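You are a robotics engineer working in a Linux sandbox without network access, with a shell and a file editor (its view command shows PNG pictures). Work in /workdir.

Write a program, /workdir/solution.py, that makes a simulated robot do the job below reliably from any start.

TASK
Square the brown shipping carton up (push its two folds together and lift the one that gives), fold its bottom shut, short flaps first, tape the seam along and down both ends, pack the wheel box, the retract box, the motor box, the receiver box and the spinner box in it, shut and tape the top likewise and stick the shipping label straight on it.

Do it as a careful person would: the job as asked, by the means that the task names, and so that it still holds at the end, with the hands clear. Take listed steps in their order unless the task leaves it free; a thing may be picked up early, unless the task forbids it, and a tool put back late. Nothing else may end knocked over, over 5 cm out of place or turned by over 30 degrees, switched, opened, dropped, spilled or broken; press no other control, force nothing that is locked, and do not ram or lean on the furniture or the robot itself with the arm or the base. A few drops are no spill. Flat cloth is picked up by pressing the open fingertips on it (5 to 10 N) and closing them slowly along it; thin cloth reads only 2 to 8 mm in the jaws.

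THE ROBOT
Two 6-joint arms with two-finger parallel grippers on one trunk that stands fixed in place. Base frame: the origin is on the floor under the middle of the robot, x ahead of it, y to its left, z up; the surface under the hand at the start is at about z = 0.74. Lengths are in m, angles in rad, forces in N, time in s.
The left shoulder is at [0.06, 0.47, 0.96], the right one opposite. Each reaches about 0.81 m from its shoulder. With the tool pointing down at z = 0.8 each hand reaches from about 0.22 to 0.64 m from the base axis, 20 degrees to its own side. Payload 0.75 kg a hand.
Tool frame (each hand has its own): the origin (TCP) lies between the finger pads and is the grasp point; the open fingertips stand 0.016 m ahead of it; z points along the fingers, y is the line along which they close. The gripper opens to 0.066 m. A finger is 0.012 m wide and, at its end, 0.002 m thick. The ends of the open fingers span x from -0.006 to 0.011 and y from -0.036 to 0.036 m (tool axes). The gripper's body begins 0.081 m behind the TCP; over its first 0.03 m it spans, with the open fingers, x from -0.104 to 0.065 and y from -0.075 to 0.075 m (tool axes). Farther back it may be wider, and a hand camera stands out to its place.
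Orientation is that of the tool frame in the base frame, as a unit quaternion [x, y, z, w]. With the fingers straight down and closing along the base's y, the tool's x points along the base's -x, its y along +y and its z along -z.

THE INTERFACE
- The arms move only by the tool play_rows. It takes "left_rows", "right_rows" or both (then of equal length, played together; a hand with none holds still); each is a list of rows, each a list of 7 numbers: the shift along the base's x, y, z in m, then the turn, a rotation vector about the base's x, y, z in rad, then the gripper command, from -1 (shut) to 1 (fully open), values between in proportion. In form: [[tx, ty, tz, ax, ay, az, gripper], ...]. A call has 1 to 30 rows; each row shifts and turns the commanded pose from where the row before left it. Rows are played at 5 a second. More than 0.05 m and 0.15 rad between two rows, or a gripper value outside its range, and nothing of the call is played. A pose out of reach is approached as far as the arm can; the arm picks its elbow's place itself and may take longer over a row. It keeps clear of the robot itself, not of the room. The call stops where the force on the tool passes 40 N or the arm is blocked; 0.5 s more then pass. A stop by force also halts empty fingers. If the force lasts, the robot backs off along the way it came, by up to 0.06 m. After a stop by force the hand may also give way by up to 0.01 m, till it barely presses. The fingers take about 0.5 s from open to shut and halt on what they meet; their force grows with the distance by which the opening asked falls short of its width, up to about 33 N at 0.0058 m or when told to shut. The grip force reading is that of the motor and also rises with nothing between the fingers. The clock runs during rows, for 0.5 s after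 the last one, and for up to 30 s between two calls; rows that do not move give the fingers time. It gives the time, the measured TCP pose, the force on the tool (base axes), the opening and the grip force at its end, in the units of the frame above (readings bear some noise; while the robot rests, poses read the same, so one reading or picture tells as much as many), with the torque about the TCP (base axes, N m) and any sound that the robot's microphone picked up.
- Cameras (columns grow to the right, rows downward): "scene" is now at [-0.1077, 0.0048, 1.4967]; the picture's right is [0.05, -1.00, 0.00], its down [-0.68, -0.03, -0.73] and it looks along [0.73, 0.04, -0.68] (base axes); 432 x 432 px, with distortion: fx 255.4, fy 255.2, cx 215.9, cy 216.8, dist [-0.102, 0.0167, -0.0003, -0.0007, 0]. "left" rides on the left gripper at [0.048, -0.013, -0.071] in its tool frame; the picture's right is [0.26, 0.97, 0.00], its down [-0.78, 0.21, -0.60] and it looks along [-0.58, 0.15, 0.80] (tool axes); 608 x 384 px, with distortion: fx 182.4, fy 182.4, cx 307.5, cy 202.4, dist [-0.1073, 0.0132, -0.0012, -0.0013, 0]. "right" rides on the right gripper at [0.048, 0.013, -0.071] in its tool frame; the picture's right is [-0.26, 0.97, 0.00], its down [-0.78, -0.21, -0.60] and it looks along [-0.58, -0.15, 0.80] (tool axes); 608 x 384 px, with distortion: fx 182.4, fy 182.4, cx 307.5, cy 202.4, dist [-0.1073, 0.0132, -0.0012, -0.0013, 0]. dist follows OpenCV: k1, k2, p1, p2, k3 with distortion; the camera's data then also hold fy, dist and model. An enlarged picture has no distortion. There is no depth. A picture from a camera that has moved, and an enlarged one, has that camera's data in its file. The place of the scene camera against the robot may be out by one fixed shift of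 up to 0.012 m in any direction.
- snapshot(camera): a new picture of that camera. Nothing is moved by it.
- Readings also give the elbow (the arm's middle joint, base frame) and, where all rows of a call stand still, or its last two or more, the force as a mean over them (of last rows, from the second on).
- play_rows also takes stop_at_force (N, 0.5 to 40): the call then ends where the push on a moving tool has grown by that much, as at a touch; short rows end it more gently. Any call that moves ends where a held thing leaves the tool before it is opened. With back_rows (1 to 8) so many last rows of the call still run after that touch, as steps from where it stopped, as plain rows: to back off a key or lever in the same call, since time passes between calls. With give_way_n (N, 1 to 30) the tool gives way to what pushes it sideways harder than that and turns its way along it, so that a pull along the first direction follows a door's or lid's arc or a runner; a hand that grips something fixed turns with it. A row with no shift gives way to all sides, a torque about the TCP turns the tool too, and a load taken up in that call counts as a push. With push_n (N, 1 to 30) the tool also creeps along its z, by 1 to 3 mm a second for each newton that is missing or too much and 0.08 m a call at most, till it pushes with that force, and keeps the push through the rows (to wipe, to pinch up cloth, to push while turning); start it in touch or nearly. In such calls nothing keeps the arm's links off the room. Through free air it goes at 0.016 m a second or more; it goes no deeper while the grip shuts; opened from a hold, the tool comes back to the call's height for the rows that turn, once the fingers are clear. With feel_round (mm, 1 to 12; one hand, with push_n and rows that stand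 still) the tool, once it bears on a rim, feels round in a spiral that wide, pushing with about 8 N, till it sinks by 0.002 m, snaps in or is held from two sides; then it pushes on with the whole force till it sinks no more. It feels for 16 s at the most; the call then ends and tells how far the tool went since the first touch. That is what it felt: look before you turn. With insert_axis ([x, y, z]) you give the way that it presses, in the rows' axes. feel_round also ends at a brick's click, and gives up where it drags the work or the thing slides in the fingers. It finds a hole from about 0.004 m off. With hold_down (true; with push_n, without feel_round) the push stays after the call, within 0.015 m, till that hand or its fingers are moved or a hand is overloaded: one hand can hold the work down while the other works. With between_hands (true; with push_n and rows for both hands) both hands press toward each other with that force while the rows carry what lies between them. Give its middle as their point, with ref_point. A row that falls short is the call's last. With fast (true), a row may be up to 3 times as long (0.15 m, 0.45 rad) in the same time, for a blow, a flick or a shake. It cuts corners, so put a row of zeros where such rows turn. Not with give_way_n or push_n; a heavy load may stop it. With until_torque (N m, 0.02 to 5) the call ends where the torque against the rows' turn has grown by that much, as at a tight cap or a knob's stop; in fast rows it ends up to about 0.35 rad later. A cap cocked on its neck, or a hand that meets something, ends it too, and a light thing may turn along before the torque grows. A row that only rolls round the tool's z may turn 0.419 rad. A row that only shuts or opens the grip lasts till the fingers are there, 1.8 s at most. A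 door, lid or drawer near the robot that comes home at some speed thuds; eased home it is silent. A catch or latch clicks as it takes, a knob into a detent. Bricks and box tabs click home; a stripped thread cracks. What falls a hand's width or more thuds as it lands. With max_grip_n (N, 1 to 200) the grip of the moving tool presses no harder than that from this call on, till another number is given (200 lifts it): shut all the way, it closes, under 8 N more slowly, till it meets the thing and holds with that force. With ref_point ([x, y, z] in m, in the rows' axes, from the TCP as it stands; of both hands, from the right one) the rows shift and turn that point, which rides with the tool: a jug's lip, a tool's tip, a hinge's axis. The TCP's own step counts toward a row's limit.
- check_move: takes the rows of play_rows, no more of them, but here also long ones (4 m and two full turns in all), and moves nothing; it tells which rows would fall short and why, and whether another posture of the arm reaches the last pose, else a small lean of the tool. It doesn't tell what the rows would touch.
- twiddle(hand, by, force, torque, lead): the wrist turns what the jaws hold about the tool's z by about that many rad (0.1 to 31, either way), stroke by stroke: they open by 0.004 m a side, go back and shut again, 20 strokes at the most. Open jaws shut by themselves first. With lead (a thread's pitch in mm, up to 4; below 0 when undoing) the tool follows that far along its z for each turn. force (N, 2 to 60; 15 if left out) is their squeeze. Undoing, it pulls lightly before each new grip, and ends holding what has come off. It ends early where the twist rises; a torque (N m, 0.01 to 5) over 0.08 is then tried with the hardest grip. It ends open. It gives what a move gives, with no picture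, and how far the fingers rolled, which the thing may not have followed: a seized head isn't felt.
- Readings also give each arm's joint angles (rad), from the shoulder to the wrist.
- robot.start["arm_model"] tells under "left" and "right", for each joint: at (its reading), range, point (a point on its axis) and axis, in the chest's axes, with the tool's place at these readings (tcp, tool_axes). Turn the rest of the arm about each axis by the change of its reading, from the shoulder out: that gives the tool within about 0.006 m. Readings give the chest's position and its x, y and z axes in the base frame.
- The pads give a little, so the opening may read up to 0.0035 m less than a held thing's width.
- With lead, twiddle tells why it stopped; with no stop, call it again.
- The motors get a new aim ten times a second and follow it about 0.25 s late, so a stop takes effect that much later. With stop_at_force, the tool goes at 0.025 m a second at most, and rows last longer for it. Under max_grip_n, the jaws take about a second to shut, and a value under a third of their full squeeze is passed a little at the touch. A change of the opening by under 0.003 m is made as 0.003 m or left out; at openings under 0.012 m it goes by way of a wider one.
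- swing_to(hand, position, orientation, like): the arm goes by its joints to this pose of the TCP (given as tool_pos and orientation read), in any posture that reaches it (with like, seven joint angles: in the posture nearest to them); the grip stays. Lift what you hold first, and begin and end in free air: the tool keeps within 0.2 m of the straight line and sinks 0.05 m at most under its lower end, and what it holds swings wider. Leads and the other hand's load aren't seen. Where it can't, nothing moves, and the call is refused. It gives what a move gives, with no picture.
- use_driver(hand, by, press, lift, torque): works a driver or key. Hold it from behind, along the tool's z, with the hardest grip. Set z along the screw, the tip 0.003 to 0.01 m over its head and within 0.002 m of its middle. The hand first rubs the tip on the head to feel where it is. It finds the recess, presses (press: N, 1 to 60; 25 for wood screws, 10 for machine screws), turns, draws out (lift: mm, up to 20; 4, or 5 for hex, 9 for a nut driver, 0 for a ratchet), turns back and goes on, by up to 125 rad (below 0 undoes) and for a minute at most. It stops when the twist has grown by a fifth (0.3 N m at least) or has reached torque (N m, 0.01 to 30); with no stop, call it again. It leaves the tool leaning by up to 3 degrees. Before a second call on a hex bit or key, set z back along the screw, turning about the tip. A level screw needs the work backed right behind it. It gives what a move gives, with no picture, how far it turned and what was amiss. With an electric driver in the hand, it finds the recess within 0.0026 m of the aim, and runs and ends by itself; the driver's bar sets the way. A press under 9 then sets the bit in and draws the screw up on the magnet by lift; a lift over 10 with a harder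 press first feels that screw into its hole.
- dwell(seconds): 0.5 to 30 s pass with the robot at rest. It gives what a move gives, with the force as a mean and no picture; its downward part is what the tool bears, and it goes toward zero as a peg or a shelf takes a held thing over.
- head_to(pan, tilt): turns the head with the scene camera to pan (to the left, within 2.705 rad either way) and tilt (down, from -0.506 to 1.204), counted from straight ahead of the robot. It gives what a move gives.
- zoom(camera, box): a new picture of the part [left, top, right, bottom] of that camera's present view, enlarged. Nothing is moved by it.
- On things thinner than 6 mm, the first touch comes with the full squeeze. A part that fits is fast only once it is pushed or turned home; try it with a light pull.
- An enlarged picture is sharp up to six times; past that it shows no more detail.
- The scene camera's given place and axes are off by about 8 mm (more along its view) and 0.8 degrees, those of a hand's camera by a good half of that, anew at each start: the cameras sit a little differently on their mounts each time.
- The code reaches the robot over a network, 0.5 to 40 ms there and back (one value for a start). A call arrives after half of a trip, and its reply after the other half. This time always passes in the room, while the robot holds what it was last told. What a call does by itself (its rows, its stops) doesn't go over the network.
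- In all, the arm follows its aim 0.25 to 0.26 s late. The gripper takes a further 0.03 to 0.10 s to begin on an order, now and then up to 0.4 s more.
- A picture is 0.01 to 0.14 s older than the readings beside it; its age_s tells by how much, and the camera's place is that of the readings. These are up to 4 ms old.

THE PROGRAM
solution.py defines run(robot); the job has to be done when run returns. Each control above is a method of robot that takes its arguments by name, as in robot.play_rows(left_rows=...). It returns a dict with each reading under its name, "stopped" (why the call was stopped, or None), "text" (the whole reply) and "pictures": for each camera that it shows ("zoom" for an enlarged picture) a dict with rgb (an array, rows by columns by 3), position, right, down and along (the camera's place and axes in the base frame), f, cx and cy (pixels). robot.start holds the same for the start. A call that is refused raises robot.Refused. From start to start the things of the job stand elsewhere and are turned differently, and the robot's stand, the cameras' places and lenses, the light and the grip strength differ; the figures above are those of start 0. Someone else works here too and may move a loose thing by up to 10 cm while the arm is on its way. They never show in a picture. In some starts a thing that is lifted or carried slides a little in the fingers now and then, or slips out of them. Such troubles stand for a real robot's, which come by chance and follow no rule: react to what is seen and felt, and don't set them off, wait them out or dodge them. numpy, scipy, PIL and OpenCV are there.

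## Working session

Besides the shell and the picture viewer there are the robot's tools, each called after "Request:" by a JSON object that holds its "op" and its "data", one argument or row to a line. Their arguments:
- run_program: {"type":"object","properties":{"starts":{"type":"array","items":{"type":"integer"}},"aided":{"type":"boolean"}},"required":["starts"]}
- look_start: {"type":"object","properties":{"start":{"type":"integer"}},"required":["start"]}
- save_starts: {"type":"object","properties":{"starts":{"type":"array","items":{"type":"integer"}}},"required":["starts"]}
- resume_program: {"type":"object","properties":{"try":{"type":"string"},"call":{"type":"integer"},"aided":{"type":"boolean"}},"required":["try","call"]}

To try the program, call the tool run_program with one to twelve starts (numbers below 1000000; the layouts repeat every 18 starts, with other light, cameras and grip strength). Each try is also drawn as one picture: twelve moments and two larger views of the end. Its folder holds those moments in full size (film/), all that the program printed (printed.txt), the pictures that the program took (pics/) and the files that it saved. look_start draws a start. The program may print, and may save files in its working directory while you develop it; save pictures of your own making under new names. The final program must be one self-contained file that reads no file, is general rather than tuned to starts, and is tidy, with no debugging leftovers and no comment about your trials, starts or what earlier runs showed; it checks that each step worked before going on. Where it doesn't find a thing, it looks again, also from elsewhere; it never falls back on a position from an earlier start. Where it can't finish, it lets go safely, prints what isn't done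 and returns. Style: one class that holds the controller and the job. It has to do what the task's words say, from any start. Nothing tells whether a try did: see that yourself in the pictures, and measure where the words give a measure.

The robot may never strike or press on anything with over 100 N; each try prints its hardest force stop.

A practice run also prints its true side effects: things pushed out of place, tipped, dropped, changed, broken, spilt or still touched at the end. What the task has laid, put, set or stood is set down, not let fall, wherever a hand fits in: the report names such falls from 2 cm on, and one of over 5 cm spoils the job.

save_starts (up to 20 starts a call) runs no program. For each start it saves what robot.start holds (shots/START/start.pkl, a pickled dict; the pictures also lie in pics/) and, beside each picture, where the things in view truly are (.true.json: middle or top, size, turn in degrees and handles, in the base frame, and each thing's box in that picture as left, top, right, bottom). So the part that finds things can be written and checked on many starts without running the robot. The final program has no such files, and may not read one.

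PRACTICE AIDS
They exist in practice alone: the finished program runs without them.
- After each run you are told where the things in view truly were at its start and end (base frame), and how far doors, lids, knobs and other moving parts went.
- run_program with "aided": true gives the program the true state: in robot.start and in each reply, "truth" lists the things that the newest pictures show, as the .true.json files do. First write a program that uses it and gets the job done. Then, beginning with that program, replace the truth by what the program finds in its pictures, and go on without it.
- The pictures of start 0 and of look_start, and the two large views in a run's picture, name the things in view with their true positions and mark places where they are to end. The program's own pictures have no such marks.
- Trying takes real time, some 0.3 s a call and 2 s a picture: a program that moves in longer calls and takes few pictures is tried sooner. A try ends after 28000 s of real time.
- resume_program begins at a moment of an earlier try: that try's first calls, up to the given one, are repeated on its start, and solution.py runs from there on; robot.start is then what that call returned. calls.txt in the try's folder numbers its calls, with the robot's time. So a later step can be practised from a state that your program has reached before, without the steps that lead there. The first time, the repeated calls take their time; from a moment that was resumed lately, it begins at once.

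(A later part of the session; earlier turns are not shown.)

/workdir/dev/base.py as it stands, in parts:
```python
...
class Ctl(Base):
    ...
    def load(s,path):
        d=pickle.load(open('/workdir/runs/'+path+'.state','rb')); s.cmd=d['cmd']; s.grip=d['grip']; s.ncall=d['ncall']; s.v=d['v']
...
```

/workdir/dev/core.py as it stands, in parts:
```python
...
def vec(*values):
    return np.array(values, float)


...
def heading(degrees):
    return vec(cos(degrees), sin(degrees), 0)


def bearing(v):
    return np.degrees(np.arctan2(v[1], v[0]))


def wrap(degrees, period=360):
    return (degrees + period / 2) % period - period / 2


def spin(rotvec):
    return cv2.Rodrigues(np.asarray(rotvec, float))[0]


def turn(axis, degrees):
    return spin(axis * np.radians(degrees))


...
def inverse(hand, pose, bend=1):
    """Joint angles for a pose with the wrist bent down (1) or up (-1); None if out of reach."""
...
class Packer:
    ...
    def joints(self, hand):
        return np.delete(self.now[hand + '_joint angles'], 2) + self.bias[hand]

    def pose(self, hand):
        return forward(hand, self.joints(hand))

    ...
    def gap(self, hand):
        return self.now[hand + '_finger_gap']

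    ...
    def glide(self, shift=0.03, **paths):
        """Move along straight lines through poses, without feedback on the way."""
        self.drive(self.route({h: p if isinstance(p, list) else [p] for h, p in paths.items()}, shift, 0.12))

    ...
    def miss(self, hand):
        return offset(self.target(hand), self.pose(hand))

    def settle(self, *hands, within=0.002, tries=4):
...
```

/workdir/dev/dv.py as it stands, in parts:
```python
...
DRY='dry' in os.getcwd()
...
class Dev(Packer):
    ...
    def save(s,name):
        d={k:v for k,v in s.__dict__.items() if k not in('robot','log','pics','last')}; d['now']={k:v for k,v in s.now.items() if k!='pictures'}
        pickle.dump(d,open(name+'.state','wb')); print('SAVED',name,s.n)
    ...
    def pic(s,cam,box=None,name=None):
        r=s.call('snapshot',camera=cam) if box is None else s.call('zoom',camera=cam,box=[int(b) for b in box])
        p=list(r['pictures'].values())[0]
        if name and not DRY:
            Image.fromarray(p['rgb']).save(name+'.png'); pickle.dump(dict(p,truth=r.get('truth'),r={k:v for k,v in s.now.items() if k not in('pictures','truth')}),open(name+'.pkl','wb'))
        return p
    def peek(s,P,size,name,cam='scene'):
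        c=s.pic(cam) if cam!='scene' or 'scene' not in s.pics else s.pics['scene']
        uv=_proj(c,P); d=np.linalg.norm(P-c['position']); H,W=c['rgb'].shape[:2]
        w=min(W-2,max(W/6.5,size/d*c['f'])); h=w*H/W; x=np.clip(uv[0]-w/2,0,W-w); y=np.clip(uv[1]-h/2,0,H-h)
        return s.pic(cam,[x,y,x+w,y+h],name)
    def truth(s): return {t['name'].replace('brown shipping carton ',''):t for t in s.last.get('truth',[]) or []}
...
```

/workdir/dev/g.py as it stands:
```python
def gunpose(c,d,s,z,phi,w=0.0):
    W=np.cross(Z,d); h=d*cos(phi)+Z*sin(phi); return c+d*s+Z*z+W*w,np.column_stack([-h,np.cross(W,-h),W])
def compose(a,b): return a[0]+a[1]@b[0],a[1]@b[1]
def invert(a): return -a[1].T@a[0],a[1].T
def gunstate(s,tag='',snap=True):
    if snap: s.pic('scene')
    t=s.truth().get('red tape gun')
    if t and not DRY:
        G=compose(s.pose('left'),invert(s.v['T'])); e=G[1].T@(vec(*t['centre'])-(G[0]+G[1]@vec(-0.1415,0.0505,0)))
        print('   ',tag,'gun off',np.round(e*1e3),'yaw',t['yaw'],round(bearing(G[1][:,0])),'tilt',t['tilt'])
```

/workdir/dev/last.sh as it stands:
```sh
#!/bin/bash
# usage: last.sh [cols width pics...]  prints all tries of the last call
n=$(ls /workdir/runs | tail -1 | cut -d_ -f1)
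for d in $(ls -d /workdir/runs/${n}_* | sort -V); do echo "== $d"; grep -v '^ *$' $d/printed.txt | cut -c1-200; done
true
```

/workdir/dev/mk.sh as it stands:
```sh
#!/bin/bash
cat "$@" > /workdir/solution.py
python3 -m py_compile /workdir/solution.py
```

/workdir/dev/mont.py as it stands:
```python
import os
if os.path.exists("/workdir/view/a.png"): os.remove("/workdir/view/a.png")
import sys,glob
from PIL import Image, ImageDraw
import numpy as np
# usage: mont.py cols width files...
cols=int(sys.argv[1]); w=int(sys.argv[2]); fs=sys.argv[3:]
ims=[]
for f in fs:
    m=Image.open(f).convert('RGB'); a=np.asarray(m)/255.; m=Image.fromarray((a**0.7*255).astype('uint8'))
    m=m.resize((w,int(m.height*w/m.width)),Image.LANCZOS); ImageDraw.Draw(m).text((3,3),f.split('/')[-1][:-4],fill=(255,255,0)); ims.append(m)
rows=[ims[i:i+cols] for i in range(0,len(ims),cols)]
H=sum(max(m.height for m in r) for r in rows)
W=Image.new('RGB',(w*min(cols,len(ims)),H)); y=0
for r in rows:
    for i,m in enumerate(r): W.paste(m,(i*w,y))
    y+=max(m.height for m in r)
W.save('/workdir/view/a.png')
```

Request:
{"op": "run_program", "data": {
  "starts": [5,23,41,59],
  "aided": true
}}

```text
start 5: the program ran to its end; ended at 87 s after 89 calls; force stops 0; side effects: spares carton back is still touched; tape gun is still touched; picture: runs/034_start5/film.png
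truly, at the start (base frame, m): wheel box middle [0.549, -0.226, 0.755], turned 5.0 degrees; brown shipping carton inside top [0.39, 0.105, 0.828], turned -90.0 degrees; retract box middle [0.455, -0.412, 0.756], turned -5.0 degrees; motor box middle [0.296, -0.28, 0.76], turned 18.0 degrees; receiver box middle [0.636, -0.187, 0.752], turned 76.0 degrees; spinner box middle [0.356, -0.363, 0.761], turned -173.0 degrees; shipping label middle [0.52, 0.465, 0.815], turned -90.0 degrees; brown shipping carton left wall middle [0.435, 0.14, 0.749], turned to 2.0 degrees (shut 90.0, open 0.0); brown shipping carton left bottom flap middle [0.345, 0.14, 0.749], turned to 0.0 degrees (shut 90.0, open 0.0); brown shipping carton front bottom flap middle [0.341, 0.105, 0.742], turned to 0.0 degrees (shut 90.0, open 0.0); brown shipping carton left top flap middle [0.525, 0.14, 0.749], turned to 0.0 degrees (shut 90.0, open 0.0); red tape gun middle [0.454, 0.33, 0.769], turned 0.0 degrees; brown shipping carton back bottom flap middle [0.341, -0.065, 0.752], turned to 0.0 degrees (shut 90.0, open 0.0); brown shipping carton back wall middle [0.435, -0.065, 0.752], turned to 178.0 degrees (shut 90.0, open 0.0); brown shipping carton back top flap middle [0.529, -0.065, 0.752], turned to 0.0 degrees (shut 90.0, open 0.0); label feeder middle [0.546, 0.465, 0.777], turned -90.0 degrees
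truly, at the end (base frame, m): brown shipping carton middle [0.418, 0.102, 0.746], turned -86.0 degrees; wheel box middle [0.549, -0.226, 0.755], turned 5.0 degrees; brown shipping carton inside top [0.373, 0.096, 0.833], turned -86.0 degrees; retract box middle [0.455, -0.412, 0.756], turned -5.0 degrees; motor box middle [0.296, -0.28, 0.76], turned 18.0 degrees; receiver box middle [0.636, -0.187, 0.752], turned 76.0 degrees; spinner box middle [0.356, -0.363, 0.761], turned -173.0 degrees; shipping label middle [0.52, 0.465, 0.815], turned -90.0 degrees; brown shipping carton right wall middle [0.431, -0.103, 0.742], turned to 2.0 degrees (shut 90.0, open 0.0); red tape gun middle [0.461, 0.04, 0.996], turned 128.0 degrees; brown shipping carton back wall middle [0.428, -0.068, 0.75], turned to 178.0 degrees (shut 90.0, open 0.0); brown shipping carton right top flap middle [0.52, -0.097, 0.742], turned to 0.1 degrees (shut 90.0, open 0.0); brown shipping carton right bottom flap middle [0.341, -0.108, 0.742], turned to 0.0 degrees (shut 90.0, open 0.0); brown shipping carton back top flap middle [0.522, -0.062, 0.75], turned to 0.0 degrees (shut 90.0, open 0.0); brown shipping carton back bottom flap middle [0.335, -0.073, 0.75], turned to 0.3 degrees (shut 90.0, open 0.0); brown shipping carton front top flap middle [0.511, 0.108, 0.746], turned to -0.0 degrees (shut 90.0, open 0.0)
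truly, parts that move: brown shipping carton left wall turns from 90 (shut) to 0 (open) degrees: 2 at the start, 2 to 2 on the way, 2 at the end; brown shipping carton left bottom flap turns from 90 (shut) to 0 (open) degrees: 0 at the start, 0 to 0 on the way, 0 at the end; brown shipping carton front bottom flap turns from 90 (shut) to 0 (open) degrees: 0 at the start, 0 to 0 on the way, -0 at the end; brown shipping carton left top flap turns from 90 (shut) to 0 (open) degrees: 0 at the start, 0 to 0 on the way, 0 at the end; brown shipping carton back bottom flap turns from 90 (shut) to 0 (open) degrees: 0 at the start, 0 to 0.4 on the way, 0.3 at the end; brown shipping carton back wall turns from 90 (shut) to 0 (open) degrees: 178 at the start, 178 to 178 on the way, 178 at the end; brown shipping carton back top flap turns from 90 (shut) to 0 (open) degrees: 0 at the start, 0 to 0 on the way, 0 at the end; brown shipping carton right bottom flap turns from 90 (shut) to 0 (open) degrees: 0 at the start, 0 to 0 on the way, 0 at the end

start 23: the program ran to its end; ended at 81 s after 81 calls; force stops 0; side effects: spares carton back is still touched; tape gun is still touched; picture: runs/034_start23/film.png
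truly, at the start (base frame, m): wheel box middle [0.549, -0.226, 0.755], turned 5.0 degrees; brown shipping carton inside top [0.39, 0.105, 0.828], turned -90.0 degrees; retract box middle [0.455, -0.412, 0.756], turned -5.0 degrees; motor box middle [0.296, -0.28, 0.76], turned 18.0 degrees; receiver box middle [0.636, -0.187, 0.752], turned 76.0 degrees; spinner box middle [0.356, -0.363, 0.761], turned -173.0 degrees; shipping label middle [0.52, 0.465, 0.815], turned -90.0 degrees; brown shipping carton left bottom flap middle [0.345, 0.14, 0.749], turned to 0.0 degrees (shut 90.0, open 0.0); brown shipping carton front bottom flap middle [0.341, 0.105, 0.742], turned to 0.0 degrees (shut 90.0, open 0.0); brown shipping carton back bottom flap middle [0.341, -0.065, 0.752], turned to 0.0 degrees (shut 90.0, open 0.0); brown shipping carton left wall middle [0.435, 0.14, 0.749], turned to 2.0 degrees (shut 90.0, open 0.0); brown shipping carton back wall middle [0.435, -0.065, 0.752], turned to 178.0 degrees (shut 90.0, open 0.0); brown shipping carton back top flap middle [0.529, -0.065, 0.752], turned to 0.0 degrees (shut 90.0, open 0.0); brown shipping carton left top flap middle [0.525, 0.14, 0.749], turned to 0.0 degrees (shut 90.0, open 0.0); red tape gun middle [0.454, 0.33, 0.769], turned 0.0 degrees; label feeder middle [0.546, 0.465, 0.777], turned -90.0 degrees
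truly, at the end (base frame, m): brown shipping carton middle [0.418, 0.1, 0.746], turned -86.0 degrees; wheel box middle [0.549, -0.226, 0.755], turned 5.0 degrees; brown shipping carton inside top [0.373, 0.093, 0.833], turned -86.0 degrees; retract box middle [0.455, -0.412, 0.756], turned -5.0 degrees; motor box middle [0.296, -0.28, 0.76], turned 18.0 degrees; receiver box middle [0.636, -0.187, 0.752], turned 76.0 degrees; spinner box middle [0.356, -0.363, 0.761], turned -173.0 degrees; shipping label middle [0.52, 0.465, 0.815], turned -90.0 degrees; brown shipping carton right wall middle [0.433, -0.105, 0.742], turned to 2.0 degrees (shut 90.0, open 0.0); red tape gun middle [0.456, 0.04, 0.998], turned 128.0 degrees; brown shipping carton back wall middle [0.431, -0.07, 0.75], turned to 178.0 degrees (shut 90.0, open 0.0); brown shipping carton right top flap middle [0.523, -0.098, 0.742], turned to 0.0 degrees (shut 90.0, open 0.0); brown shipping carton right bottom flap middle [0.344, -0.111, 0.742], turned to 0.0 degrees (shut 90.0, open 0.0); brown shipping carton back top flap middle [0.524, -0.063, 0.75], turned to 0.0 degrees (shut 90.0, open 0.0); brown shipping carton back bottom flap middle [0.337, -0.077, 0.75], turned to 0.3 degrees (shut 90.0, open 0.0); brown shipping carton front top flap middle [0.511, 0.107, 0.746], turned to -0.0 degrees (shut 90.0, open 0.0)
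truly, parts that move: brown shipping carton left bottom flap turns from 90 (shut) to 0 (open) degrees: 0 at the start, 0 to 0 on the way, 0 at the end; brown shipping carton front bottom flap turns from 90 (shut) to 0 (open) degrees: 0 at the start, 0 to 0 on the way, -0 at the end; brown shipping carton back bottom flap turns from 90 (shut) to 0 (open) degrees: 0 at the start, 0 to 0.4 on the way, 0.3 at the end; brown shipping carton left wall turns from 90 (shut) to 0 (open) degrees: 2 at the start, 2 to 2 on the way, 2 at the end; brown shipping carton back wall turns from 90 (shut) to 0 (open) degrees: 178 at the start, 178 to 178 on the way, 178 at the end; brown shipping carton back top flap turns from 90 (shut) to 0 (open) degrees: 0 at the start, 0 to 0 on the way, 0 at the end; brown shipping carton left top flap turns from 90 (shut) to 0 (open) degrees: 0 at the start, 0 to 0.1 on the way, 0.1 at the end; brown shipping carton front top flap turns from 90 (shut) to 0 (open) degrees: -0 at the start, -0 to -0 on the way, -0 at the end

start 41: the program ran to its end; ended at 62 s after 59 calls; force stops 0; side effects: spares carton back is still touched; tape gun is still touched; picture: runs/034_start41/film.png
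truly, at the start (base frame, m): wheel box middle [0.549, -0.226, 0.755], turned 5.0 degrees; brown shipping carton inside top [0.39, 0.105, 0.828], turned -90.0 degrees; retract box middle [0.455, -0.412, 0.756], turned -5.0 degrees; motor box middle [0.296, -0.28, 0.76], turned 18.0 degrees; receiver box middle [0.636, -0.187, 0.752], turned 76.0 degrees; spinner box middle [0.356, -0.363, 0.761], turned -173.0 degrees; shipping label middle [0.52, 0.465, 0.815], turned -90.0 degrees; brown shipping carton left bottom flap middle [0.345, 0.14, 0.749], turned to 0.0 degrees (shut 90.0, open 0.0); brown shipping carton front bottom flap middle [0.341, 0.105, 0.742], turned to 0.0 degrees (shut 90.0, open 0.0); brown shipping carton left wall middle [0.435, 0.14, 0.749], turned to 2.0 degrees (shut 90.0, open 0.0); brown shipping carton back bottom flap middle [0.341, -0.065, 0.752], turned to 0.0 degrees (shut 90.0, open 0.0); brown shipping carton back wall middle [0.435, -0.065, 0.752], turned to 178.0 degrees (shut 90.0, open 0.0); brown shipping carton left top flap middle [0.525, 0.14, 0.749], turned to 0.0 degrees (shut 90.0, open 0.0); red tape gun middle [0.453, 0.331, 0.769], turned 0.0 degrees; brown shipping carton front top flap middle [0.529, 0.105, 0.742], turned to 0.0 degrees (shut 90.0, open 0.0); brown shipping carton back top flap middle [0.529, -0.065, 0.752], turned to 0.0 degrees (shut 90.0, open 0.0)
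truly, at the end (base frame, m): brown shipping carton middle [0.416, 0.098, 0.746], turned -86.0 degrees; wheel box middle [0.549, -0.226, 0.755], turned 5.0 degrees; brown shipping carton inside top [0.371, 0.092, 0.832], turned -86.0 degrees; retract box middle [0.455, -0.412, 0.756], turned -5.0 degrees; motor box middle [0.296, -0.28, 0.76], turned 18.0 degrees; receiver box middle [0.636, -0.187, 0.752], turned 76.0 degrees; spinner box middle [0.356, -0.363, 0.761], turned -173.0 degrees; shipping label middle [0.52, 0.465, 0.815], turned -90.0 degrees; brown shipping carton right wall middle [0.431, -0.107, 0.742], turned to 2.0 degrees (shut 90.0, open 0.0); red tape gun middle [0.451, 0.044, 1.001], turned 127.0 degrees; brown shipping carton back wall middle [0.429, -0.072, 0.75], turned to 178.0 degrees (shut 90.0, open 0.0); brown shipping carton right top flap middle [0.521, -0.1, 0.742], turned to 0.0 degrees (shut 90.0, open 0.0); brown shipping carton right bottom flap middle [0.342, -0.113, 0.742], turned to 0.0 degrees (shut 90.0, open 0.0); brown shipping carton back top flap middle [0.522, -0.065, 0.75], turned to 0.0 degrees (shut 90.0, open 0.0); brown shipping carton back bottom flap middle [0.335, -0.079, 0.75], turned to 0.3 degrees (shut 90.0, open 0.0); brown shipping carton front top flap middle [0.509, 0.105, 0.746], turned to -0.0 degrees (shut 90.0, open 0.0)
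truly, parts that move: brown shipping carton left bottom flap turns from 90 (shut) to 0 (open) degrees: 0 at the start, 0 to 0 on the way, 0 at the end; brown shipping carton front bottom flap turns from 90 (shut) to 0 (open) degrees: 0 at the start, 0 to 0 on the way, 0 at the end; brown shipping carton left wall turns from 90 (shut) to 0 (open) degrees: 2 at the start, 2 to 2 on the way, 2 at the end; brown shipping carton back bottom flap turns from 90 (shut) to 0 (open) degrees: 0 at the start, 0 to 0.3 on the way, 0.3 at the end; brown shipping carton back wall turns from 90 (shut) to 0 (open) degrees: 178 at the start, 178 to 178 on the way, 178 at the end; brown shipping carton left top flap turns from 90 (shut) to 0 (open) degrees: 0 at the start, 0 to 0 on the way, 0 at the end; brown shipping carton front top flap turns from 90 (shut) to 0 (open) degrees: 0 at the start, 0 to 0 on the way, -0 at the end; brown shipping carton back top flap turns from 90 (shut) to 0 (open) degrees: 0 at the start, 0 to 0 on the way, 0 at the end

start 59: the program ran to its end; ended at 64 s after 62 calls; force stops 0; side effects: spares carton back is still touched; tape gun is still touched; picture: runs/034_start59/film.png
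truly, at the start (base frame, m): wheel box middle [0.549, -0.226, 0.755], turned 5.0 degrees; brown shipping carton inside top [0.39, 0.105, 0.828], turned -90.0 degrees; retract box middle [0.455, -0.412, 0.756], turned -5.0 degrees; motor box middle [0.296, -0.28, 0.76], turned 18.0 degrees; receiver box middle [0.636, -0.187, 0.752], turned 76.0 degrees; spinner box middle [0.356, -0.363, 0.761], turned -173.0 degrees; shipping label middle [0.52, 0.465, 0.815], turned -90.0 degrees; brown shipping carton back bottom flap middle [0.341, -0.065, 0.752], turned to 0.0 degrees (shut 90.0, open 0.0); brown shipping carton back wall middle [0.435, -0.065, 0.752], turned to 178.0 degrees (shut 90.0, open 0.0); brown shipping carton left bottom flap middle [0.345, 0.14, 0.749], turned to 0.0 degrees (shut 90.0, open 0.0); brown shipping carton front bottom flap middle [0.341, 0.105, 0.742], turned to 0.0 degrees (shut 90.0, open 0.0); brown shipping carton left wall middle [0.435, 0.14, 0.749], turned to 2.0 degrees (shut 90.0, open 0.0); brown shipping carton back top flap middle [0.529, -0.065, 0.752], turned to 0.0 degrees (shut 90.0, open 0.0); brown shipping carton left top flap middle [0.525, 0.14, 0.749], turned to 0.0 degrees (shut 90.0, open 0.0); brown shipping carton front top flap middle [0.529, 0.105, 0.742], turned to 0.0 degrees (shut 90.0, open 0.0); red tape gun middle [0.453, 0.331, 0.769], turned 0.0 degrees
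truly, at the end (base frame, m): brown shipping carton middle [0.422, 0.103, 0.746], turned -87.0 degrees; wheel box middle [0.549, -0.226, 0.755], turned 5.0 degrees; brown shipping carton inside top [0.377, 0.098, 0.833], turned -87.0 degrees; retract box middle [0.455, -0.412, 0.756], turned -5.0 degrees; motor box middle [0.296, -0.28, 0.76], turned 18.0 degrees; receiver box middle [0.636, -0.187, 0.752], turned 76.0 degrees; spinner box middle [0.356, -0.363, 0.761], turned -173.0 degrees; shipping label middle [0.52, 0.465, 0.815], turned -90.0 degrees; brown shipping carton right wall middle [0.432, -0.102, 0.742], turned to 2.0 degrees (shut 90.0, open 0.0); red tape gun middle [0.451, 0.049, 0.991], turned 128.0 degrees; brown shipping carton back wall middle [0.43, -0.067, 0.75], turned to 178.0 degrees (shut 90.0, open 0.0); brown shipping carton right top flap middle [0.522, -0.098, 0.742], turned to 0.0 degrees (shut 90.0, open 0.0); brown shipping carton right bottom flap middle [0.342, -0.106, 0.742], turned to 0.1 degrees (shut 90.0, open 0.0); brown shipping carton back top flap middle [0.524, -0.063, 0.75], turned to 0.0 degrees (shut 90.0, open 0.0); brown shipping carton back bottom flap middle [0.336, -0.072, 0.75], turned to 0.3 degrees (shut 90.0, open 0.0); brown shipping carton front top flap middle [0.516, 0.107, 0.746], turned to -0.0 degrees (shut 90.0, open 0.0)
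truly, parts that move: brown shipping carton back bottom flap turns from 90 (shut) to 0 (open) degrees: 0 at the start, 0 to 0.3 on the way, 0.3 at the end; brown shipping carton back wall turns from 90 (shut) to 0 (open) degrees: 178 at the start, 178 to 178 on the way, 178 at the end; brown shipping carton left bottom flap turns from 90 (shut) to 0 (open) degrees: 0 at the start, 0 to 0 on the way, 0 at the end; brown shipping carton front bottom flap turns from 90 (shut) to 0 (open) degrees: 0 at the start, 0 to 0 on the way, -0 at the end; brown shipping carton left wall turns from 90 (shut) to 0 (open) degrees: 2 at the start, 2 to 2 on the way, 2 at the end; brown shipping carton back top flap turns from 90 (shut) to 0 (open) degrees: 0 at the start, 0 to 0 on the way, 0 at the end; brown shipping carton left top flap turns from 90 (shut) to 0 (open) degrees: 0 at the start, 0 to 0 on the way, 0 at the end; brown shipping carton front top flap turns from 90 (shut) to 0 (open) degrees: 0 at the start, 0 to 0 on the way, -0 at the end
```

```bash
cd /workdir; dev/last.sh | sed 's/ | l p [-0-9,]*//; s/ W [-0-9,]*//'
```

```text
== /workdir/runs/034_start5
SAVED lab 28
    20 gun off [-2. -1.  4.] yaw -155.0 -145 tilt 85
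[34] 20 0.004 w1 e -0,-1,-1 r -0,0,-0 F -10,6,-0 g 22.0
[35] 20 -0.004 w1 e -0,-1,0 r 0,2,0 F -11,4,2 g 22.0
[36] 20 -0.012 w1 e -1,-1,4 r -0,2,1 F -6,4,3 g 21.8
[37] roll w-5 e -2,-3,3 r 0,2,0 F -13,4,2 g 21.8
    35 gun off [-2. -0.  7.] yaw -156.0 -145 tilt 84
[42] 35 0.004 w2 e -1,0,7 r -0,-0,-0 F 1,-1,-1 g 21.8
[43] 35 -0.004 w2 e -1,-0,6 r -0,0,0 F -10,7,-1 g 21.8
[44] 35 -0.012 w2 e 2,-1,9 r -0,0,1 F -3,2,-1 g 21.8
[45] roll w-4 e -1,-2,8 r -0,1,1 F -10,5,-0 g 21.8
    50 gun off [-2. -0.  8.] yaw -159.0 -145 tilt 82
[50] 50 0.004 w3 e -1,2,7 r -0,-0,0 F 0,0,-1 g 21.8
[51] 50 -0.004 w3 e 1,1,9 r -0,-1,0 F 0,-0,-1 g 21.8
[52] 50 -0.012 w3 e 1,0,10 r -1,0,1 F -5,2,2 g 21.8
[53] roll w2 e -0,1,10 r -0,0,0 F -8,5,-2 g 21.8
    65 gun off [-1. -1.  9.] yaw -165.0 -145 tilt 82
[61] 65 0.004 w7 e -1,-0,6 r -1,-0,0 F 0,0,-0 g 21.8
[62] 65 -0.004 w7 e -1,0,5 r -1,0,0 F 1,-0,-0 g 21.8
[63] 65 -0.012 w7 e 0,-2,10 r -1,0,1 F 1,-0,2 g 21.8
[64] roll w0 e -4,-3,9 r -1,1,1 F -7,4,0 g 21.8
    80 gun off [-2. -1.  9.] yaw 174.0 -143 tilt 81
[70] 80 0.004 w5 e 1,-0,9 r -1,-1,0 F -1,-0,-1 g 21.8
[71] 80 -0.004 w5 e 0,-0,9 r -1,-0,0 F -1,-1,-0 g 21.8
[72] 80 -0.012 w5 e 0,-1,11 r -1,-1,0 F 1,-0,0 g 21.8
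[73] roll w0 e -3,-2,12 r -1,0,0 F -4,3,1 g 21.8
[75] run -0.03 w1 e -1,-3,16 r -2,-1,0 F -1,0,3 g 21.8
[76] run 0 w1 e -1,-2,16 r -1,-1,0 F -7,7,0 g 21.8
[77] run 0.03 w0 e -1,-2,16 r -1,-0,1 F -7,6,0 g 21.8
[78] run 0.06 w1 e -0,-3,17 r -2,-0,1 F -8,5,2 g 21.8
SAVED laid 79
[80] tilt 100 w3 e -2,-6,18 r -2,-1,-1 F 0,-1,4 g 21.8
[81] tilt 110 w8 e -1,-3,17 r -2,-1,-1 F -1,0,3 g 21.8
[82] tilt 120 w7 e -0,-5,18 r -2,-1,-1 F -1,5,0 g 21.8
[83] tilt 130 w6 e -2,-6,19 r -2,-1,-2 F -2,9,1 g 21.8
[84] tilt 140 w1 e -3,-12,35 r -2,-2,-3 F -2,8,10 g 21.8
[86] lift w4 e -2,-4,5 r -2,0,-0 F -0,-3,-10 g 21.8
[87] off w19 e 6,7,8 r -0,-1,1 F -8,8,-7 g 21.8
     gun off [-1.  2.  8.] yaw 128.0 -34 tilt 82
== /workdir/runs/034_start23
SAVED lab 29
    30 gun off [-4. -1. 10.] yaw -161.0 -145 tilt 82
[34] 30 0.004 w0 e -0,-2,1 r -0,-0,-0 F -1,1,-1 g 22.0
[35] 30 -0.004 w-2 e -0,-2,2 r -0,1,0 F -4,2,1 g 22.0
[36] 30 -0.012 w0 e 0,-2,4 r -0,2,1 F -4,3,2 g 21.6
[37] roll w-1 e 0,-3,5 r -0,2,0 F -12,4,1 g 21.6
    45 gun off [-4. -0. 12.] yaw -164.0 -145 tilt 80
[43] 45 0.004 w1 e -1,1,7 r -0,-0,-0 F 1,-0,-1 g 21.6
[44] 45 -0.004 w1 e -2,1,8 r -0,-0,-0 F 0,-0,-1 g 21.6
[45] 45 -0.012 w1 e 1,1,11 r -0,-1,0 F -0,1,-1 g 21.6
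[46] roll w1 e -0,2,9 r -0,0,1 F -10,5,-2 g 21.6
    60 gun off [-4. -1. 13.] yaw -170.0 -144 tilt 78
[54] 60 0.004 w5 e 1,0,5 r -0,-0,-0 F -0,0,0 g 21.6
[55] 60 -0.004 w5 e 0,0,5 r -1,-0,-0 F 0,-0,-1 g 21.6
[56] 60 -0.012 w7 e 1,0,8 r -1,0,1 F 1,-1,2 g 21.6
[57] roll w4 e -0,1,8 r -1,1,1 F -8,4,-2 g 21.6
    75 gun off [-3. -2. 14.] yaw 172.0 -145 tilt 77
[62] 75 0.004 w6 e 1,1,9 r -1,-1,-0 F 0,-0,-0 g 21.6
[63] 75 -0.004 w8 e 0,1,10 r -1,-1,0 F -0,-1,0 g 21.6
[64] 75 -0.012 w8 e 0,1,10 r -1,-0,0 F -0,-0,-0 g 21.6
[65] roll w4 e 1,2,9 r -1,-1,0 F -7,7,-5 g 21.6
[67] run -0.03 w4 e 2,-0,13 r -1,-1,1 F 0,-1,3 g 21.6
[68] run 0 w-1 e -1,-1,14 r -2,-0,1 F -7,6,-1 g 21.6
[69] run 0.03 w0 e -1,-1,15 r -1,0,1 F -7,6,-1 g 21.6
[70] run 0.06 w3 e 1,-0,15 r -1,-0,1 F -8,5,0 g 21.6
SAVED laid 71
[73] span w4 e 1,1,9 r -1,-0,0 F 0,-1,-7 g 21.6
[74] tilt 105 w2 e -4,-3,3 r -1,1,-0 F 4,-6,-3 g 21.6
[75] tilt 120 w5 e -3,-3,11 r -3,1,0 F -1,1,-2 g 21.6
[77] tilt 135 w6 e -3,-4,10 r -3,1,-1 F -3,9,-1 g 21.6
[78] tilt 150 w8 e -2,-4,12 r -4,2,-1 F -1,9,-1 g 21.6
[79] off w6 e 3,2,9 r -1,-0,1 F -8,7,-8 g 21.6
     gun off [-3.  0. 13.] yaw 128.0 -77 tilt 76
== /workdir/runs/034_start41
SAVED lab 28
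    60 gun off [-3. -2. 13.] yaw -172.0 -144 tilt 78
[34] 60 0.010 w3 e 0,-0,8 r -1,-1,0 F 0,-0,-1 g 21.7
[35] 60 0.007 w3 e -1,0,7 r -0,-0,-0 F -5,4,-3 g 21.7
[36] 60 0.004 w3 e -1,-1,7 r -1,-0,-0 F -0,1,-1 g 21.7
[37] 60 0.001 w3 e -1,-1,9 r -1,-1,-0 F 1,-1,-0 g 21.7
[38] 60 -0.002 w3 e -1,-1,8 r -1,-1,-0 F -0,-1,-0 g 21.7
[39] 60 -0.005 w3 e 1,-0,7 r -1,-1,-0 F 0,1,-0 g 21.7
[40] 60 -0.008 w3 e -1,-0,7 r -1,-0,-0 F -2,1,-1 g 21.7
[41] 60 -0.011 w3 e 0,-1,10 r -1,-1,0 F 1,0,0 g 21.7
[42] 60 -0.014 w3 e -0,-2,13 r -1,-0,1 F 0,0,2 g 21.7
[43] roll w1 e -1,-0,12 r -1,0,1 F -8,5,-0 g 21.7
[45] run -0.03 w5 e 1,-1,15 r -2,1,1 F -2,3,4 g 21.7
[46] run 0 w1 e -2,-2,14 r -2,1,1 F -9,5,0 g 21.7
[47] run 0.03 w-1 e -2,-3,14 r -2,1,1 F -9,4,-0 g 21.7
[48] run 0.06 w4 e -1,-1,14 r -1,1,1 F -10,4,-0 g 21.7
SAVED laid 49
[50] tilt 100 w6 e -4,-3,17 r -2,1,-0 F 3,-5,-3 g 21.7
[51] tilt 110 w7 e -2,-4,19 r -2,-0,-1 F -1,2,2 g 21.7
[52] tilt 120 w6 e -2,-3,14 r -1,-0,-2 F -3,8,3 g 21.7
[53] tilt 130 w7 e -2,-3,17 r -2,0,-2 F -3,7,4 g 21.7
[54] tilt 140 w-5 e -4,-13,35 r -1,-2,-3 F -2,5,13 g 21.7
[56] lift w4 e -2,-2,1 r -2,2,0 F 1,-3,-8 g 21.7
[57] off w9 e 2,2,8 r -1,0,0 F -9,8,-7 g 21.7
     gun off [-7.  1. 18.] yaw 127.0 -95 tilt 71
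== /workdir/runs/034_start59
SAVED lab 31
    88 gun off [ 0. -1. 11.] yaw 140.0 -140 tilt 81
[37] 88 0.010 w8 e 0,-0,0 r -0,-0,0 F 0,0,-1 g 21.6
[38] 88 0.007 w6 e 0,-0,1 r -0,-0,-0 F -3,6,-3 g 21.6
[39] 88 0.004 w6 e 1,-0,0 r -0,-0,0 F 1,0,-0 g 21.6
[40] 88 0.001 w6 e 0,-0,2 r -0,-0,0 F 0,-2,-2 g 21.6
[41] 88 -0.002 w6 e 0,-1,3 r -1,-0,-0 F -2,2,2 g 21.6
[42] 88 -0.005 w6 e 0,-1,6 r -1,-0,-0 F -1,3,3 g 21.6
[43] 88 -0.008 w6 e 1,-2,9 r -1,-0,-0 F -0,1,4 g 21.9
[44] 88 -0.011 w6 e 2,-3,11 r -1,-1,-0 F 1,-2,6 g 21.9
[45] 88 -0.014 w5 e 1,-4,13 r -2,-1,-0 F 1,-4,8 g 21.9
[46] roll w0 e -2,-5,14 r -1,-0,-0 F 3,-7,2 g 21.9
[48] run -0.03 w-7 e -4,-9,17 r -2,-1,-1 F 1,-5,10 g 21.9
[49] run 0 w1 e -1,-4,13 r -2,-0,-0 F 0,-2,6 g 21.9
[50] run 0.03 w7 e 0,-1,6 r -1,-0,-0 F -6,6,0 g 21.9
[51] run 0.06 w8 e 1,-0,4 r -1,0,-0 F -7,6,-0 g 21.9
SAVED laid 52
[54] span w5 e 0,1,-5 r 0,1,0 F 0,-1,-8 g 21.9
[55] tilt 105 w7 e -2,-3,-9 r -0,1,-0 F 3,-6,-4 g 21.9
[56] tilt 120 w8 e -3,-3,2 r -2,1,-0 F 0,-0,-2 g 21.9
[58] tilt 135 w4 e -6,-4,2 r -2,1,-1 F -3,10,-3 g 21.9
[59] tilt 150 w6 e -3,-3,2 r -3,1,-1 F -2,10,-1 g 21.9
[60] off w12 e 4,4,-3 r 0,0,1 F -8,8,-7 g 21.9
     gun off [-7.  2. 21.] yaw 128.0 118 tilt 65
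```

```bash
cd /workdir; python3 dev/mont.py 3 400 runs/034_start5/{a,b,c}.png runs/034_start59/{a,b,c}.png
```

```text
(no output)
```

View /workdir/view/a.png

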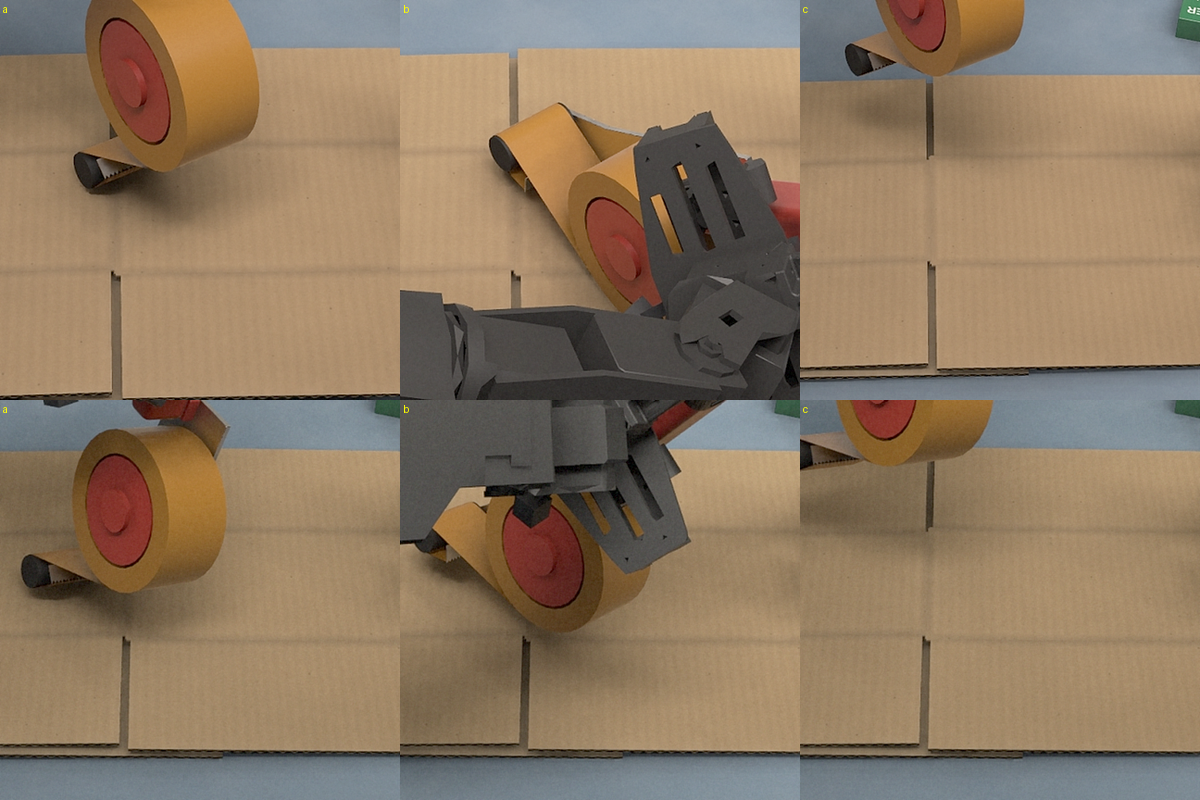

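```bash
cd /workdir; python3 -c "
import pickle,numpy as np
for f in ('runs/034_start5/a.pkl','runs/031_start5/r0.pkl'):
  p=pickle.load(open(f,'rb'))
  for t in p['truth']:
    if 'tape' in t['name']: print(t)
import json
for t in json.load(open('shots/5/pics/000_scene.true.json'))['things']:
    if 'tape' in t['name'] or 'label' in t['name']: print(t)
"; python3 dev/mont.py 2 608 runs/027_start5/gl.png runs/027_start5/g45.png
```

```text
{'name': 'red tape gun', 'centre': [0.444, 0.022, 0.916], 'size': [0.307, 0.125, 0.058], 'yaw': -180.0, 'tilt': 83, 'foot_top_z': [0.751, 1.081], 'handles': [[0.479, 0.032, 1.004]]}
{'name': 'red tape gun', 'centre': [0.267, -0.041, 1.084], 'size': [0.307, 0.125, 0.058], 'yaw': -99.0, 'tilt': 93, 'foot_top_z': [0.927, 1.242], 'handles': [[0.282, -0.026, 1.177]]}
{'name': 'shipping label', 'centre': [0.52, 0.465, 0.815], 'size': [0.076, 0.114, 0.0], 'yaw': -90.0, 'tilt': 0, 'foot_top_z': [0.814, 0.816], 'box': [85, 185, 112, 207]}
{'name': 'red tape gun', 'centre': [0.454, 0.33, 0.769], 'size': [0.307, 0.125, 0.058], 'yaw': 0.0, 'tilt': 0, 'foot_top_z': [0.74, 0.798], 'handles': [[0.36, 0.313, 0.769]], 'box': [115, 190, 152, 254]}
{'name': 'label feeder', 'centre': [0.546, 0.465, 0.777], 'size': [0.12, 0.118, 0.075], 'yaw': -90.0, 'tilt': 0, 'foot_top_z': [0.74, 0.815], 'box': [83, 180, 124, 212]}
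```

View /workdir/view/a.png

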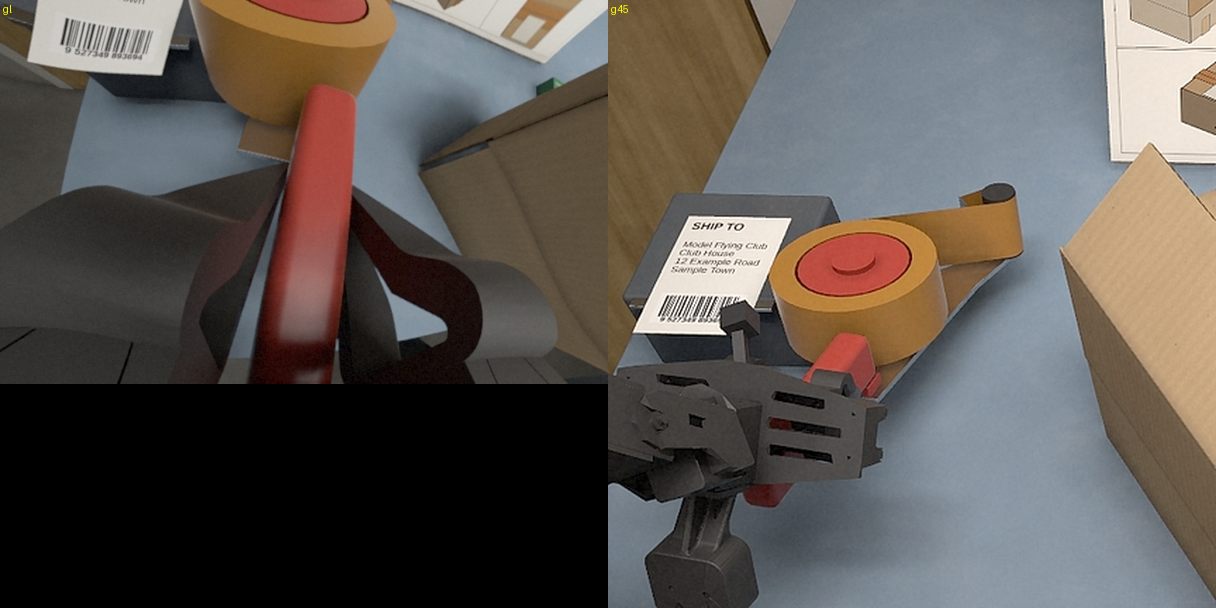

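```bash
cd /workdir; cat >> dev/g.py <<'EOF'
def truegun(s,snap=True):
    """Gun frame from the truth; also renews the in-hand transform."""
    if snap: s.pic('scene')
    t=s.truth().get('red tape gun'); G=compose(s.pose('left'),invert(s.v['T']))
    if DRY or not t: return G
    def res(v):
        R=spin(v)@G[1]; hx=np.hypot(*R[:2,0])
        return np.r_[(R@vec(-0.094,-0.017,0)-vec(*t['handles'][0])+t['centre'])/0.0004,(np.degrees(np.arccos(R[2,2]))-t['tilt'])/0.3,wrap(bearing(R[:,0])-t['yaw'])/0.3*min(1,hx*2)]
    R=spin(least_squares(res,np.zeros(3)).x)@G[1]; G=vec(*t['centre'])+R@vec(0.1415,-0.0505,0),R
    s.v['T']=compose(invert(G),s.pose('left')); return G
def gunline(s,c,d,top):
    G=truegun(s); W=np.cross(Z,d); p=G[0]-c; h=-G[1][:,0]; T=s.v['T']
    return f"s {p@d*1e3:.0f} w {p@W*1e3:.0f} z {(p[2]-top)*1e3:.0f} phi {np.degrees(np.arctan2(h[2],h@d)):.0f} tau {-np.degrees(np.arcsin(G[1][2,2])):.1f} yaw {np.degrees(np.arcsin(G[1][:,2]@d)):.1f} pitch {np.degrees(np.arccos(-T[1][2,2])):.0f}"
EOF
cat > dev/f8.py <<'EOF'
def main(robot,S):
    s=Dev(robot,'034_start5/lab'); S.append(s)
    c=vec(0.42,0.0,0); d=heading(35); W=np.cross(Z,d); top=0.752; zr=top+0.012
    def gp(x,z,phi,tau=2):
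        p,R=gunpose(c,d,x,z,phi); return compose((p,turn(d,-tau)@R),s.v['T'])
    def waist():
        q=inverse('left',s.aim['left']); return round((q[0]+s.bias['left'][0]-s.joints('left')[0])*1e3)
    def st(tag):
        heard='heard' in s.last['text']; print(tag,'|',gunline(s,c,d,zr),'| e',np.round(s.miss('left')[2]*1e3),'w',waist()); return heard
    x=-0.06; truegun(s)
    for phi in (25,40,60,88):
        s.glide(left=gp(x,zr+0.02,phi)); s.settle('left'); truegun(s); s.glide(left=gp(x,zr+0.012,phi)); s.settle('left'); hit=False
        for dz in (-0.008,-0.02):
            s.glide(0.01,left=gp(x,zr+dz,phi)); hit=st(f'{phi} {dz:.3f}')
            if hit: break
        if not hit: s.glide(0.01,left=gp(x+0.02,zr+dz,phi)); hit=st('roll')
        if hit: break
        s.glide(left=gp(x,zr+0.025,phi))
    s.save('stuck')
    for x in (-0.03,0,0.03): s.glide(0.01,left=gp(x,zr+dz,phi)); st(f'run {x}')
    s.peek(c+Z*top,0.25,'a'); s.save('laid')
EOF
dev/mk.sh dev/core.py dev/dv.py dev/g.py dev/f8.py; python3 dev/dry.py 034_start5/lab | tail -12 | cut -c1-200
```

```text
dry ok 108
```

Request:
{"op": "resume_program", "data": {
  "try": "034_start5",
  "call": 28,
  "aided": true
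}}

```text
start 5: the program ran to its end; ended at 75 s after 64 calls; force stops 0; side effects: spares carton back is still touched; tape gun is still touched; picture: runs/035_start5/film.png
truly, at the start (base frame, m): wheel box middle [0.549, -0.226, 0.755], turned 5.0 degrees; brown shipping carton inside top [0.39, 0.105, 0.828], turned -90.0 degrees; retract box middle [0.455, -0.412, 0.756], turned -5.0 degrees; motor box middle [0.296, -0.28, 0.76], turned 18.0 degrees; receiver box middle [0.636, -0.187, 0.752], turned 76.0 degrees; spinner box middle [0.356, -0.363, 0.761], turned -173.0 degrees; shipping label middle [0.52, 0.465, 0.815], turned -90.0 degrees; brown shipping carton left wall middle [0.435, 0.14, 0.749], turned to 2.0 degrees (shut 90.0, open 0.0); brown shipping carton left bottom flap middle [0.345, 0.14, 0.749], turned to 0.0 degrees (shut 90.0, open 0.0); brown shipping carton front bottom flap middle [0.341, 0.105, 0.742], turned to 0.0 degrees (shut 90.0, open 0.0); brown shipping carton left top flap middle [0.525, 0.14, 0.749], turned to 0.0 degrees (shut 90.0, open 0.0); red tape gun middle [0.454, 0.33, 0.769], turned 0.0 degrees; brown shipping carton back bottom flap middle [0.341, -0.065, 0.752], turned to 0.0 degrees (shut 90.0, open 0.0); brown shipping carton back wall middle [0.435, -0.065, 0.752], turned to 178.0 degrees (shut 90.0, open 0.0); brown shipping carton back top flap middle [0.529, -0.065, 0.752], turned to 0.0 degrees (shut 90.0, open 0.0); label feeder middle [0.546, 0.465, 0.777], turned -90.0 degrees
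truly, at the end (base frame, m): brown shipping carton middle [0.418, 0.102, 0.746], turned -86.0 degrees; wheel box middle [0.549, -0.226, 0.755], turned 5.0 degrees; brown shipping carton inside top [0.373, 0.096, 0.833], turned -86.0 degrees; retract box middle [0.455, -0.412, 0.756], turned -5.0 degrees; motor box middle [0.296, -0.28, 0.76], turned 18.0 degrees; receiver box middle [0.636, -0.187, 0.752], turned 76.0 degrees; spinner box middle [0.356, -0.363, 0.761], turned -173.0 degrees; shipping label middle [0.52, 0.465, 0.815], turned -90.0 degrees; brown shipping carton right wall middle [0.431, -0.103, 0.742], turned to 2.0 degrees (shut 90.0, open 0.0); red tape gun middle [0.401, -0.016, 0.91], turned -76.0 degrees; brown shipping carton back wall middle [0.429, -0.068, 0.75], turned to 178.0 degrees (shut 90.0, open 0.0); brown shipping carton right top flap middle [0.521, -0.097, 0.742], turned to 0.1 degrees (shut 90.0, open 0.0); brown shipping carton right bottom flap middle [0.341, -0.108, 0.742], turned to 0.0 degrees (shut 90.0, open 0.0); brown shipping carton back top flap middle [0.522, -0.062, 0.75], turned to 0.0 degrees (shut 90.0, open 0.0); brown shipping carton back bottom flap middle [0.335, -0.074, 0.75], turned to 0.3 degrees (shut 90.0, open 0.0); brown shipping carton left wall middle [0.415, 0.137, 0.754], turned to 2.0 degrees (shut 90.0, open 0.0)
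truly, parts that move: brown shipping carton left wall turns from 90 (shut) to 0 (open) degrees: 2 at the start, 2 to 2 on the way, 2 at the end; brown shipping carton left bottom flap turns from 90 (shut) to 0 (open) degrees: 0 at the start, 0 to 0 on the way, 0 at the end; brown shipping carton front bottom flap turns from 90 (shut) to 0 (open) degrees: 0 at the start, 0 to 0 on the way, -0 at the end; brown shipping carton left top flap turns from 90 (shut) to 0 (open) degrees: 0 at the start, 0 to 0 on the way, 0 at the end; brown shipping carton back bottom flap turns from 90 (shut) to 0 (open) degrees: 0 at the start, 0 to 0.4 on the way, 0.3 at the end; brown shipping carton back wall turns from 90 (shut) to 0 (open) degrees: 178 at the start, 178 to 178 on the way, 178 at the end; brown shipping carton back top flap turns from 90 (shut) to 0 (open) degrees: 0 at the start, 0 to 0 on the way, 0 at the end; brown shipping carton right bottom flap turns from 90 (shut) to 0 (open) degrees: 0 at the start, 0 to 0 on the way, 0 at the end
```

```bash
cd /workdir; dev/last.sh
```

```text
== /workdir/runs/035_start5
25 -0.008 | s -63 w -1 z 2 phi 23 tau 2.0 yaw -0.2 pitch 42 | e 3.0 w 0
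25 -0.020 | s -68 w -5 z 1 phi 20 tau 1.0 yaw -1.9 pitch 43 | e 6.0 w 2
roll | s -51 w -6 z 1 phi 20 tau 1.0 yaw -1.9 pitch 44 | e 7.0 w -5
40 -0.008 | s -62 w -4 z 1 phi 39 tau 2.1 yaw -0.9 pitch 44 | e 5.0 w 2
40 -0.020 | s -71 w -6 z 0 phi 35 tau 1.0 yaw -2.4 pitch 44 | e 10.0 w 5
roll | s -53 w -5 z 1 phi 35 tau 1.0 yaw -2.1 pitch 44 | e 10.0 w -3
60 -0.008 | s -65 w -4 z 2 phi 58 tau 1.8 yaw -2.4 pitch 45 | e 7.0 w 5
60 -0.020 | s -68 w -7 z 1 phi 57 tau 2.0 yaw -2.9 pitch 44 | e 17.0 w 8
roll | s -65 w -9 z 1 phi 54 tau 2.9 yaw -2.3 pitch 44 | e 13.0 w -5
88 -0.008 | s -59 w -6 z 2 phi 89 tau 2.9 yaw 2.2 pitch 45 | e 9.0 w 6
88 -0.020 | s -61 w -6 z 1 phi 89 tau 2.1 yaw 0.5 pitch 42 | e 20.0 w 5
roll | s -51 w -5 z 2 phi 88 tau 2.1 yaw -0.7 pitch 40 | e 22.0 w -8
SAVED stuck 85
run -0.03 | s -45 w -15 z 2 phi 87 tau 4.0 yaw 5.3 pitch 39 | e 21.0 w -8
run 0 | s -22 w -18 z 3 phi 87 tau 5.1 yaw 1.5 pitch 39 | e 22.0 w -11
run 0.03 | s 22 w -15 z 4 phi 88 tau 4.1 yaw 2.7 pitch 38 | e 23.0 w -6
SAVED laid 92
```

```bash
cd /workdir; python3 dev/mont.py 2 500 runs/035_start5/a.png runs/035_start5/film/11_*.png
```

```text
(no output)
```

View /workdir/view/a.png

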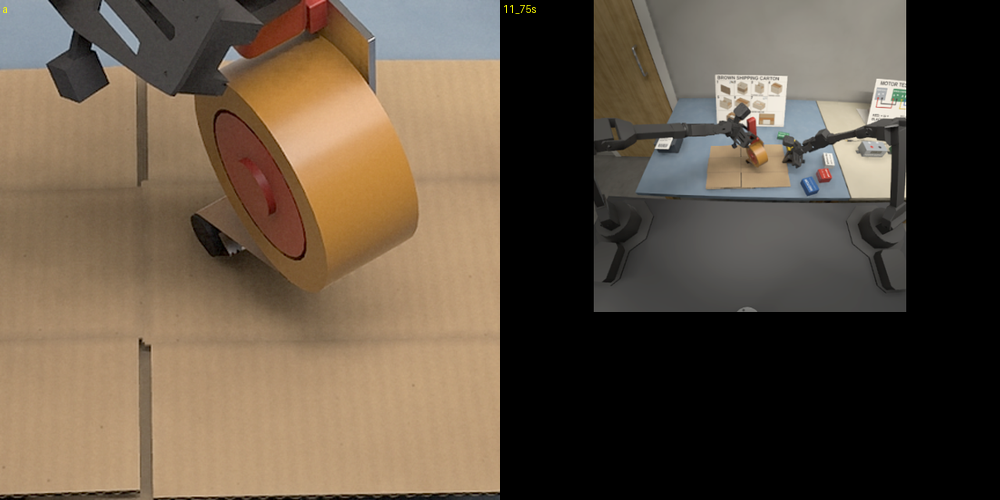

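```bash
cd /workdir; cat > dev/f7.py <<'EOF'
def main(robot,S):
    s=Dev(robot,'030_start5/pre_tape'); S.append(s); c,d=vec(0.389,0.041,0),s.v['d']; s.v['c']=c; W=np.cross(Z,d); top=0.9307
    def gp(x,z,phi,yaw=0):
        p,R=gunpose(c,d,x,top+z,phi); return compose((p,turn(Z,yaw)@R),s.v['T'])
    def waist():
        q=inverse('left',s.aim['left']); return round((q[0]+s.bias['left'][0]-s.joints('left')[0])*1e3)
    def st(tag):
        heard='heard' in s.last['text']; print(tag,'|',gunline(s,c,d,top),'| e',np.round(s.miss('left')[:3]*1e3),'w',waist(),'g',s.gap('left')); return heard
    truegun(s); phi=125
    s.glide(left=gp(-0.15,-0.04,phi)); s.settle('left'); st('pre')
    for x in (-0.125,-0.11):
        s.glide(0.015,left=gp(x,-0.04,phi)); st(x)
    for z in (-0.03,-0.02,-0.01):
        s.glide(0.015,left=gp(x,z,phi)); st(z)
    s.peek(c-d*0.13+Z*0.9,0.22,'t1')
    for x,z,phi in ((-0.112,0,115),(-0.11,0.002,105),(-0.10,0.002,95),(-0.09,0.002,90)):
        s.glide(0.015,left=gp(x,z,phi)); st((x,z))
    s.peek(c-d*0.13+Z*0.9,0.22,'t2')
EOF
dev/mk.sh dev/core.py dev/dv.py dev/g.py dev/f7.py; python3 dev/dry.py 030_start5/pre_tape | tail -12 | cut -c1-200
```

```text
dry ok 244
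```

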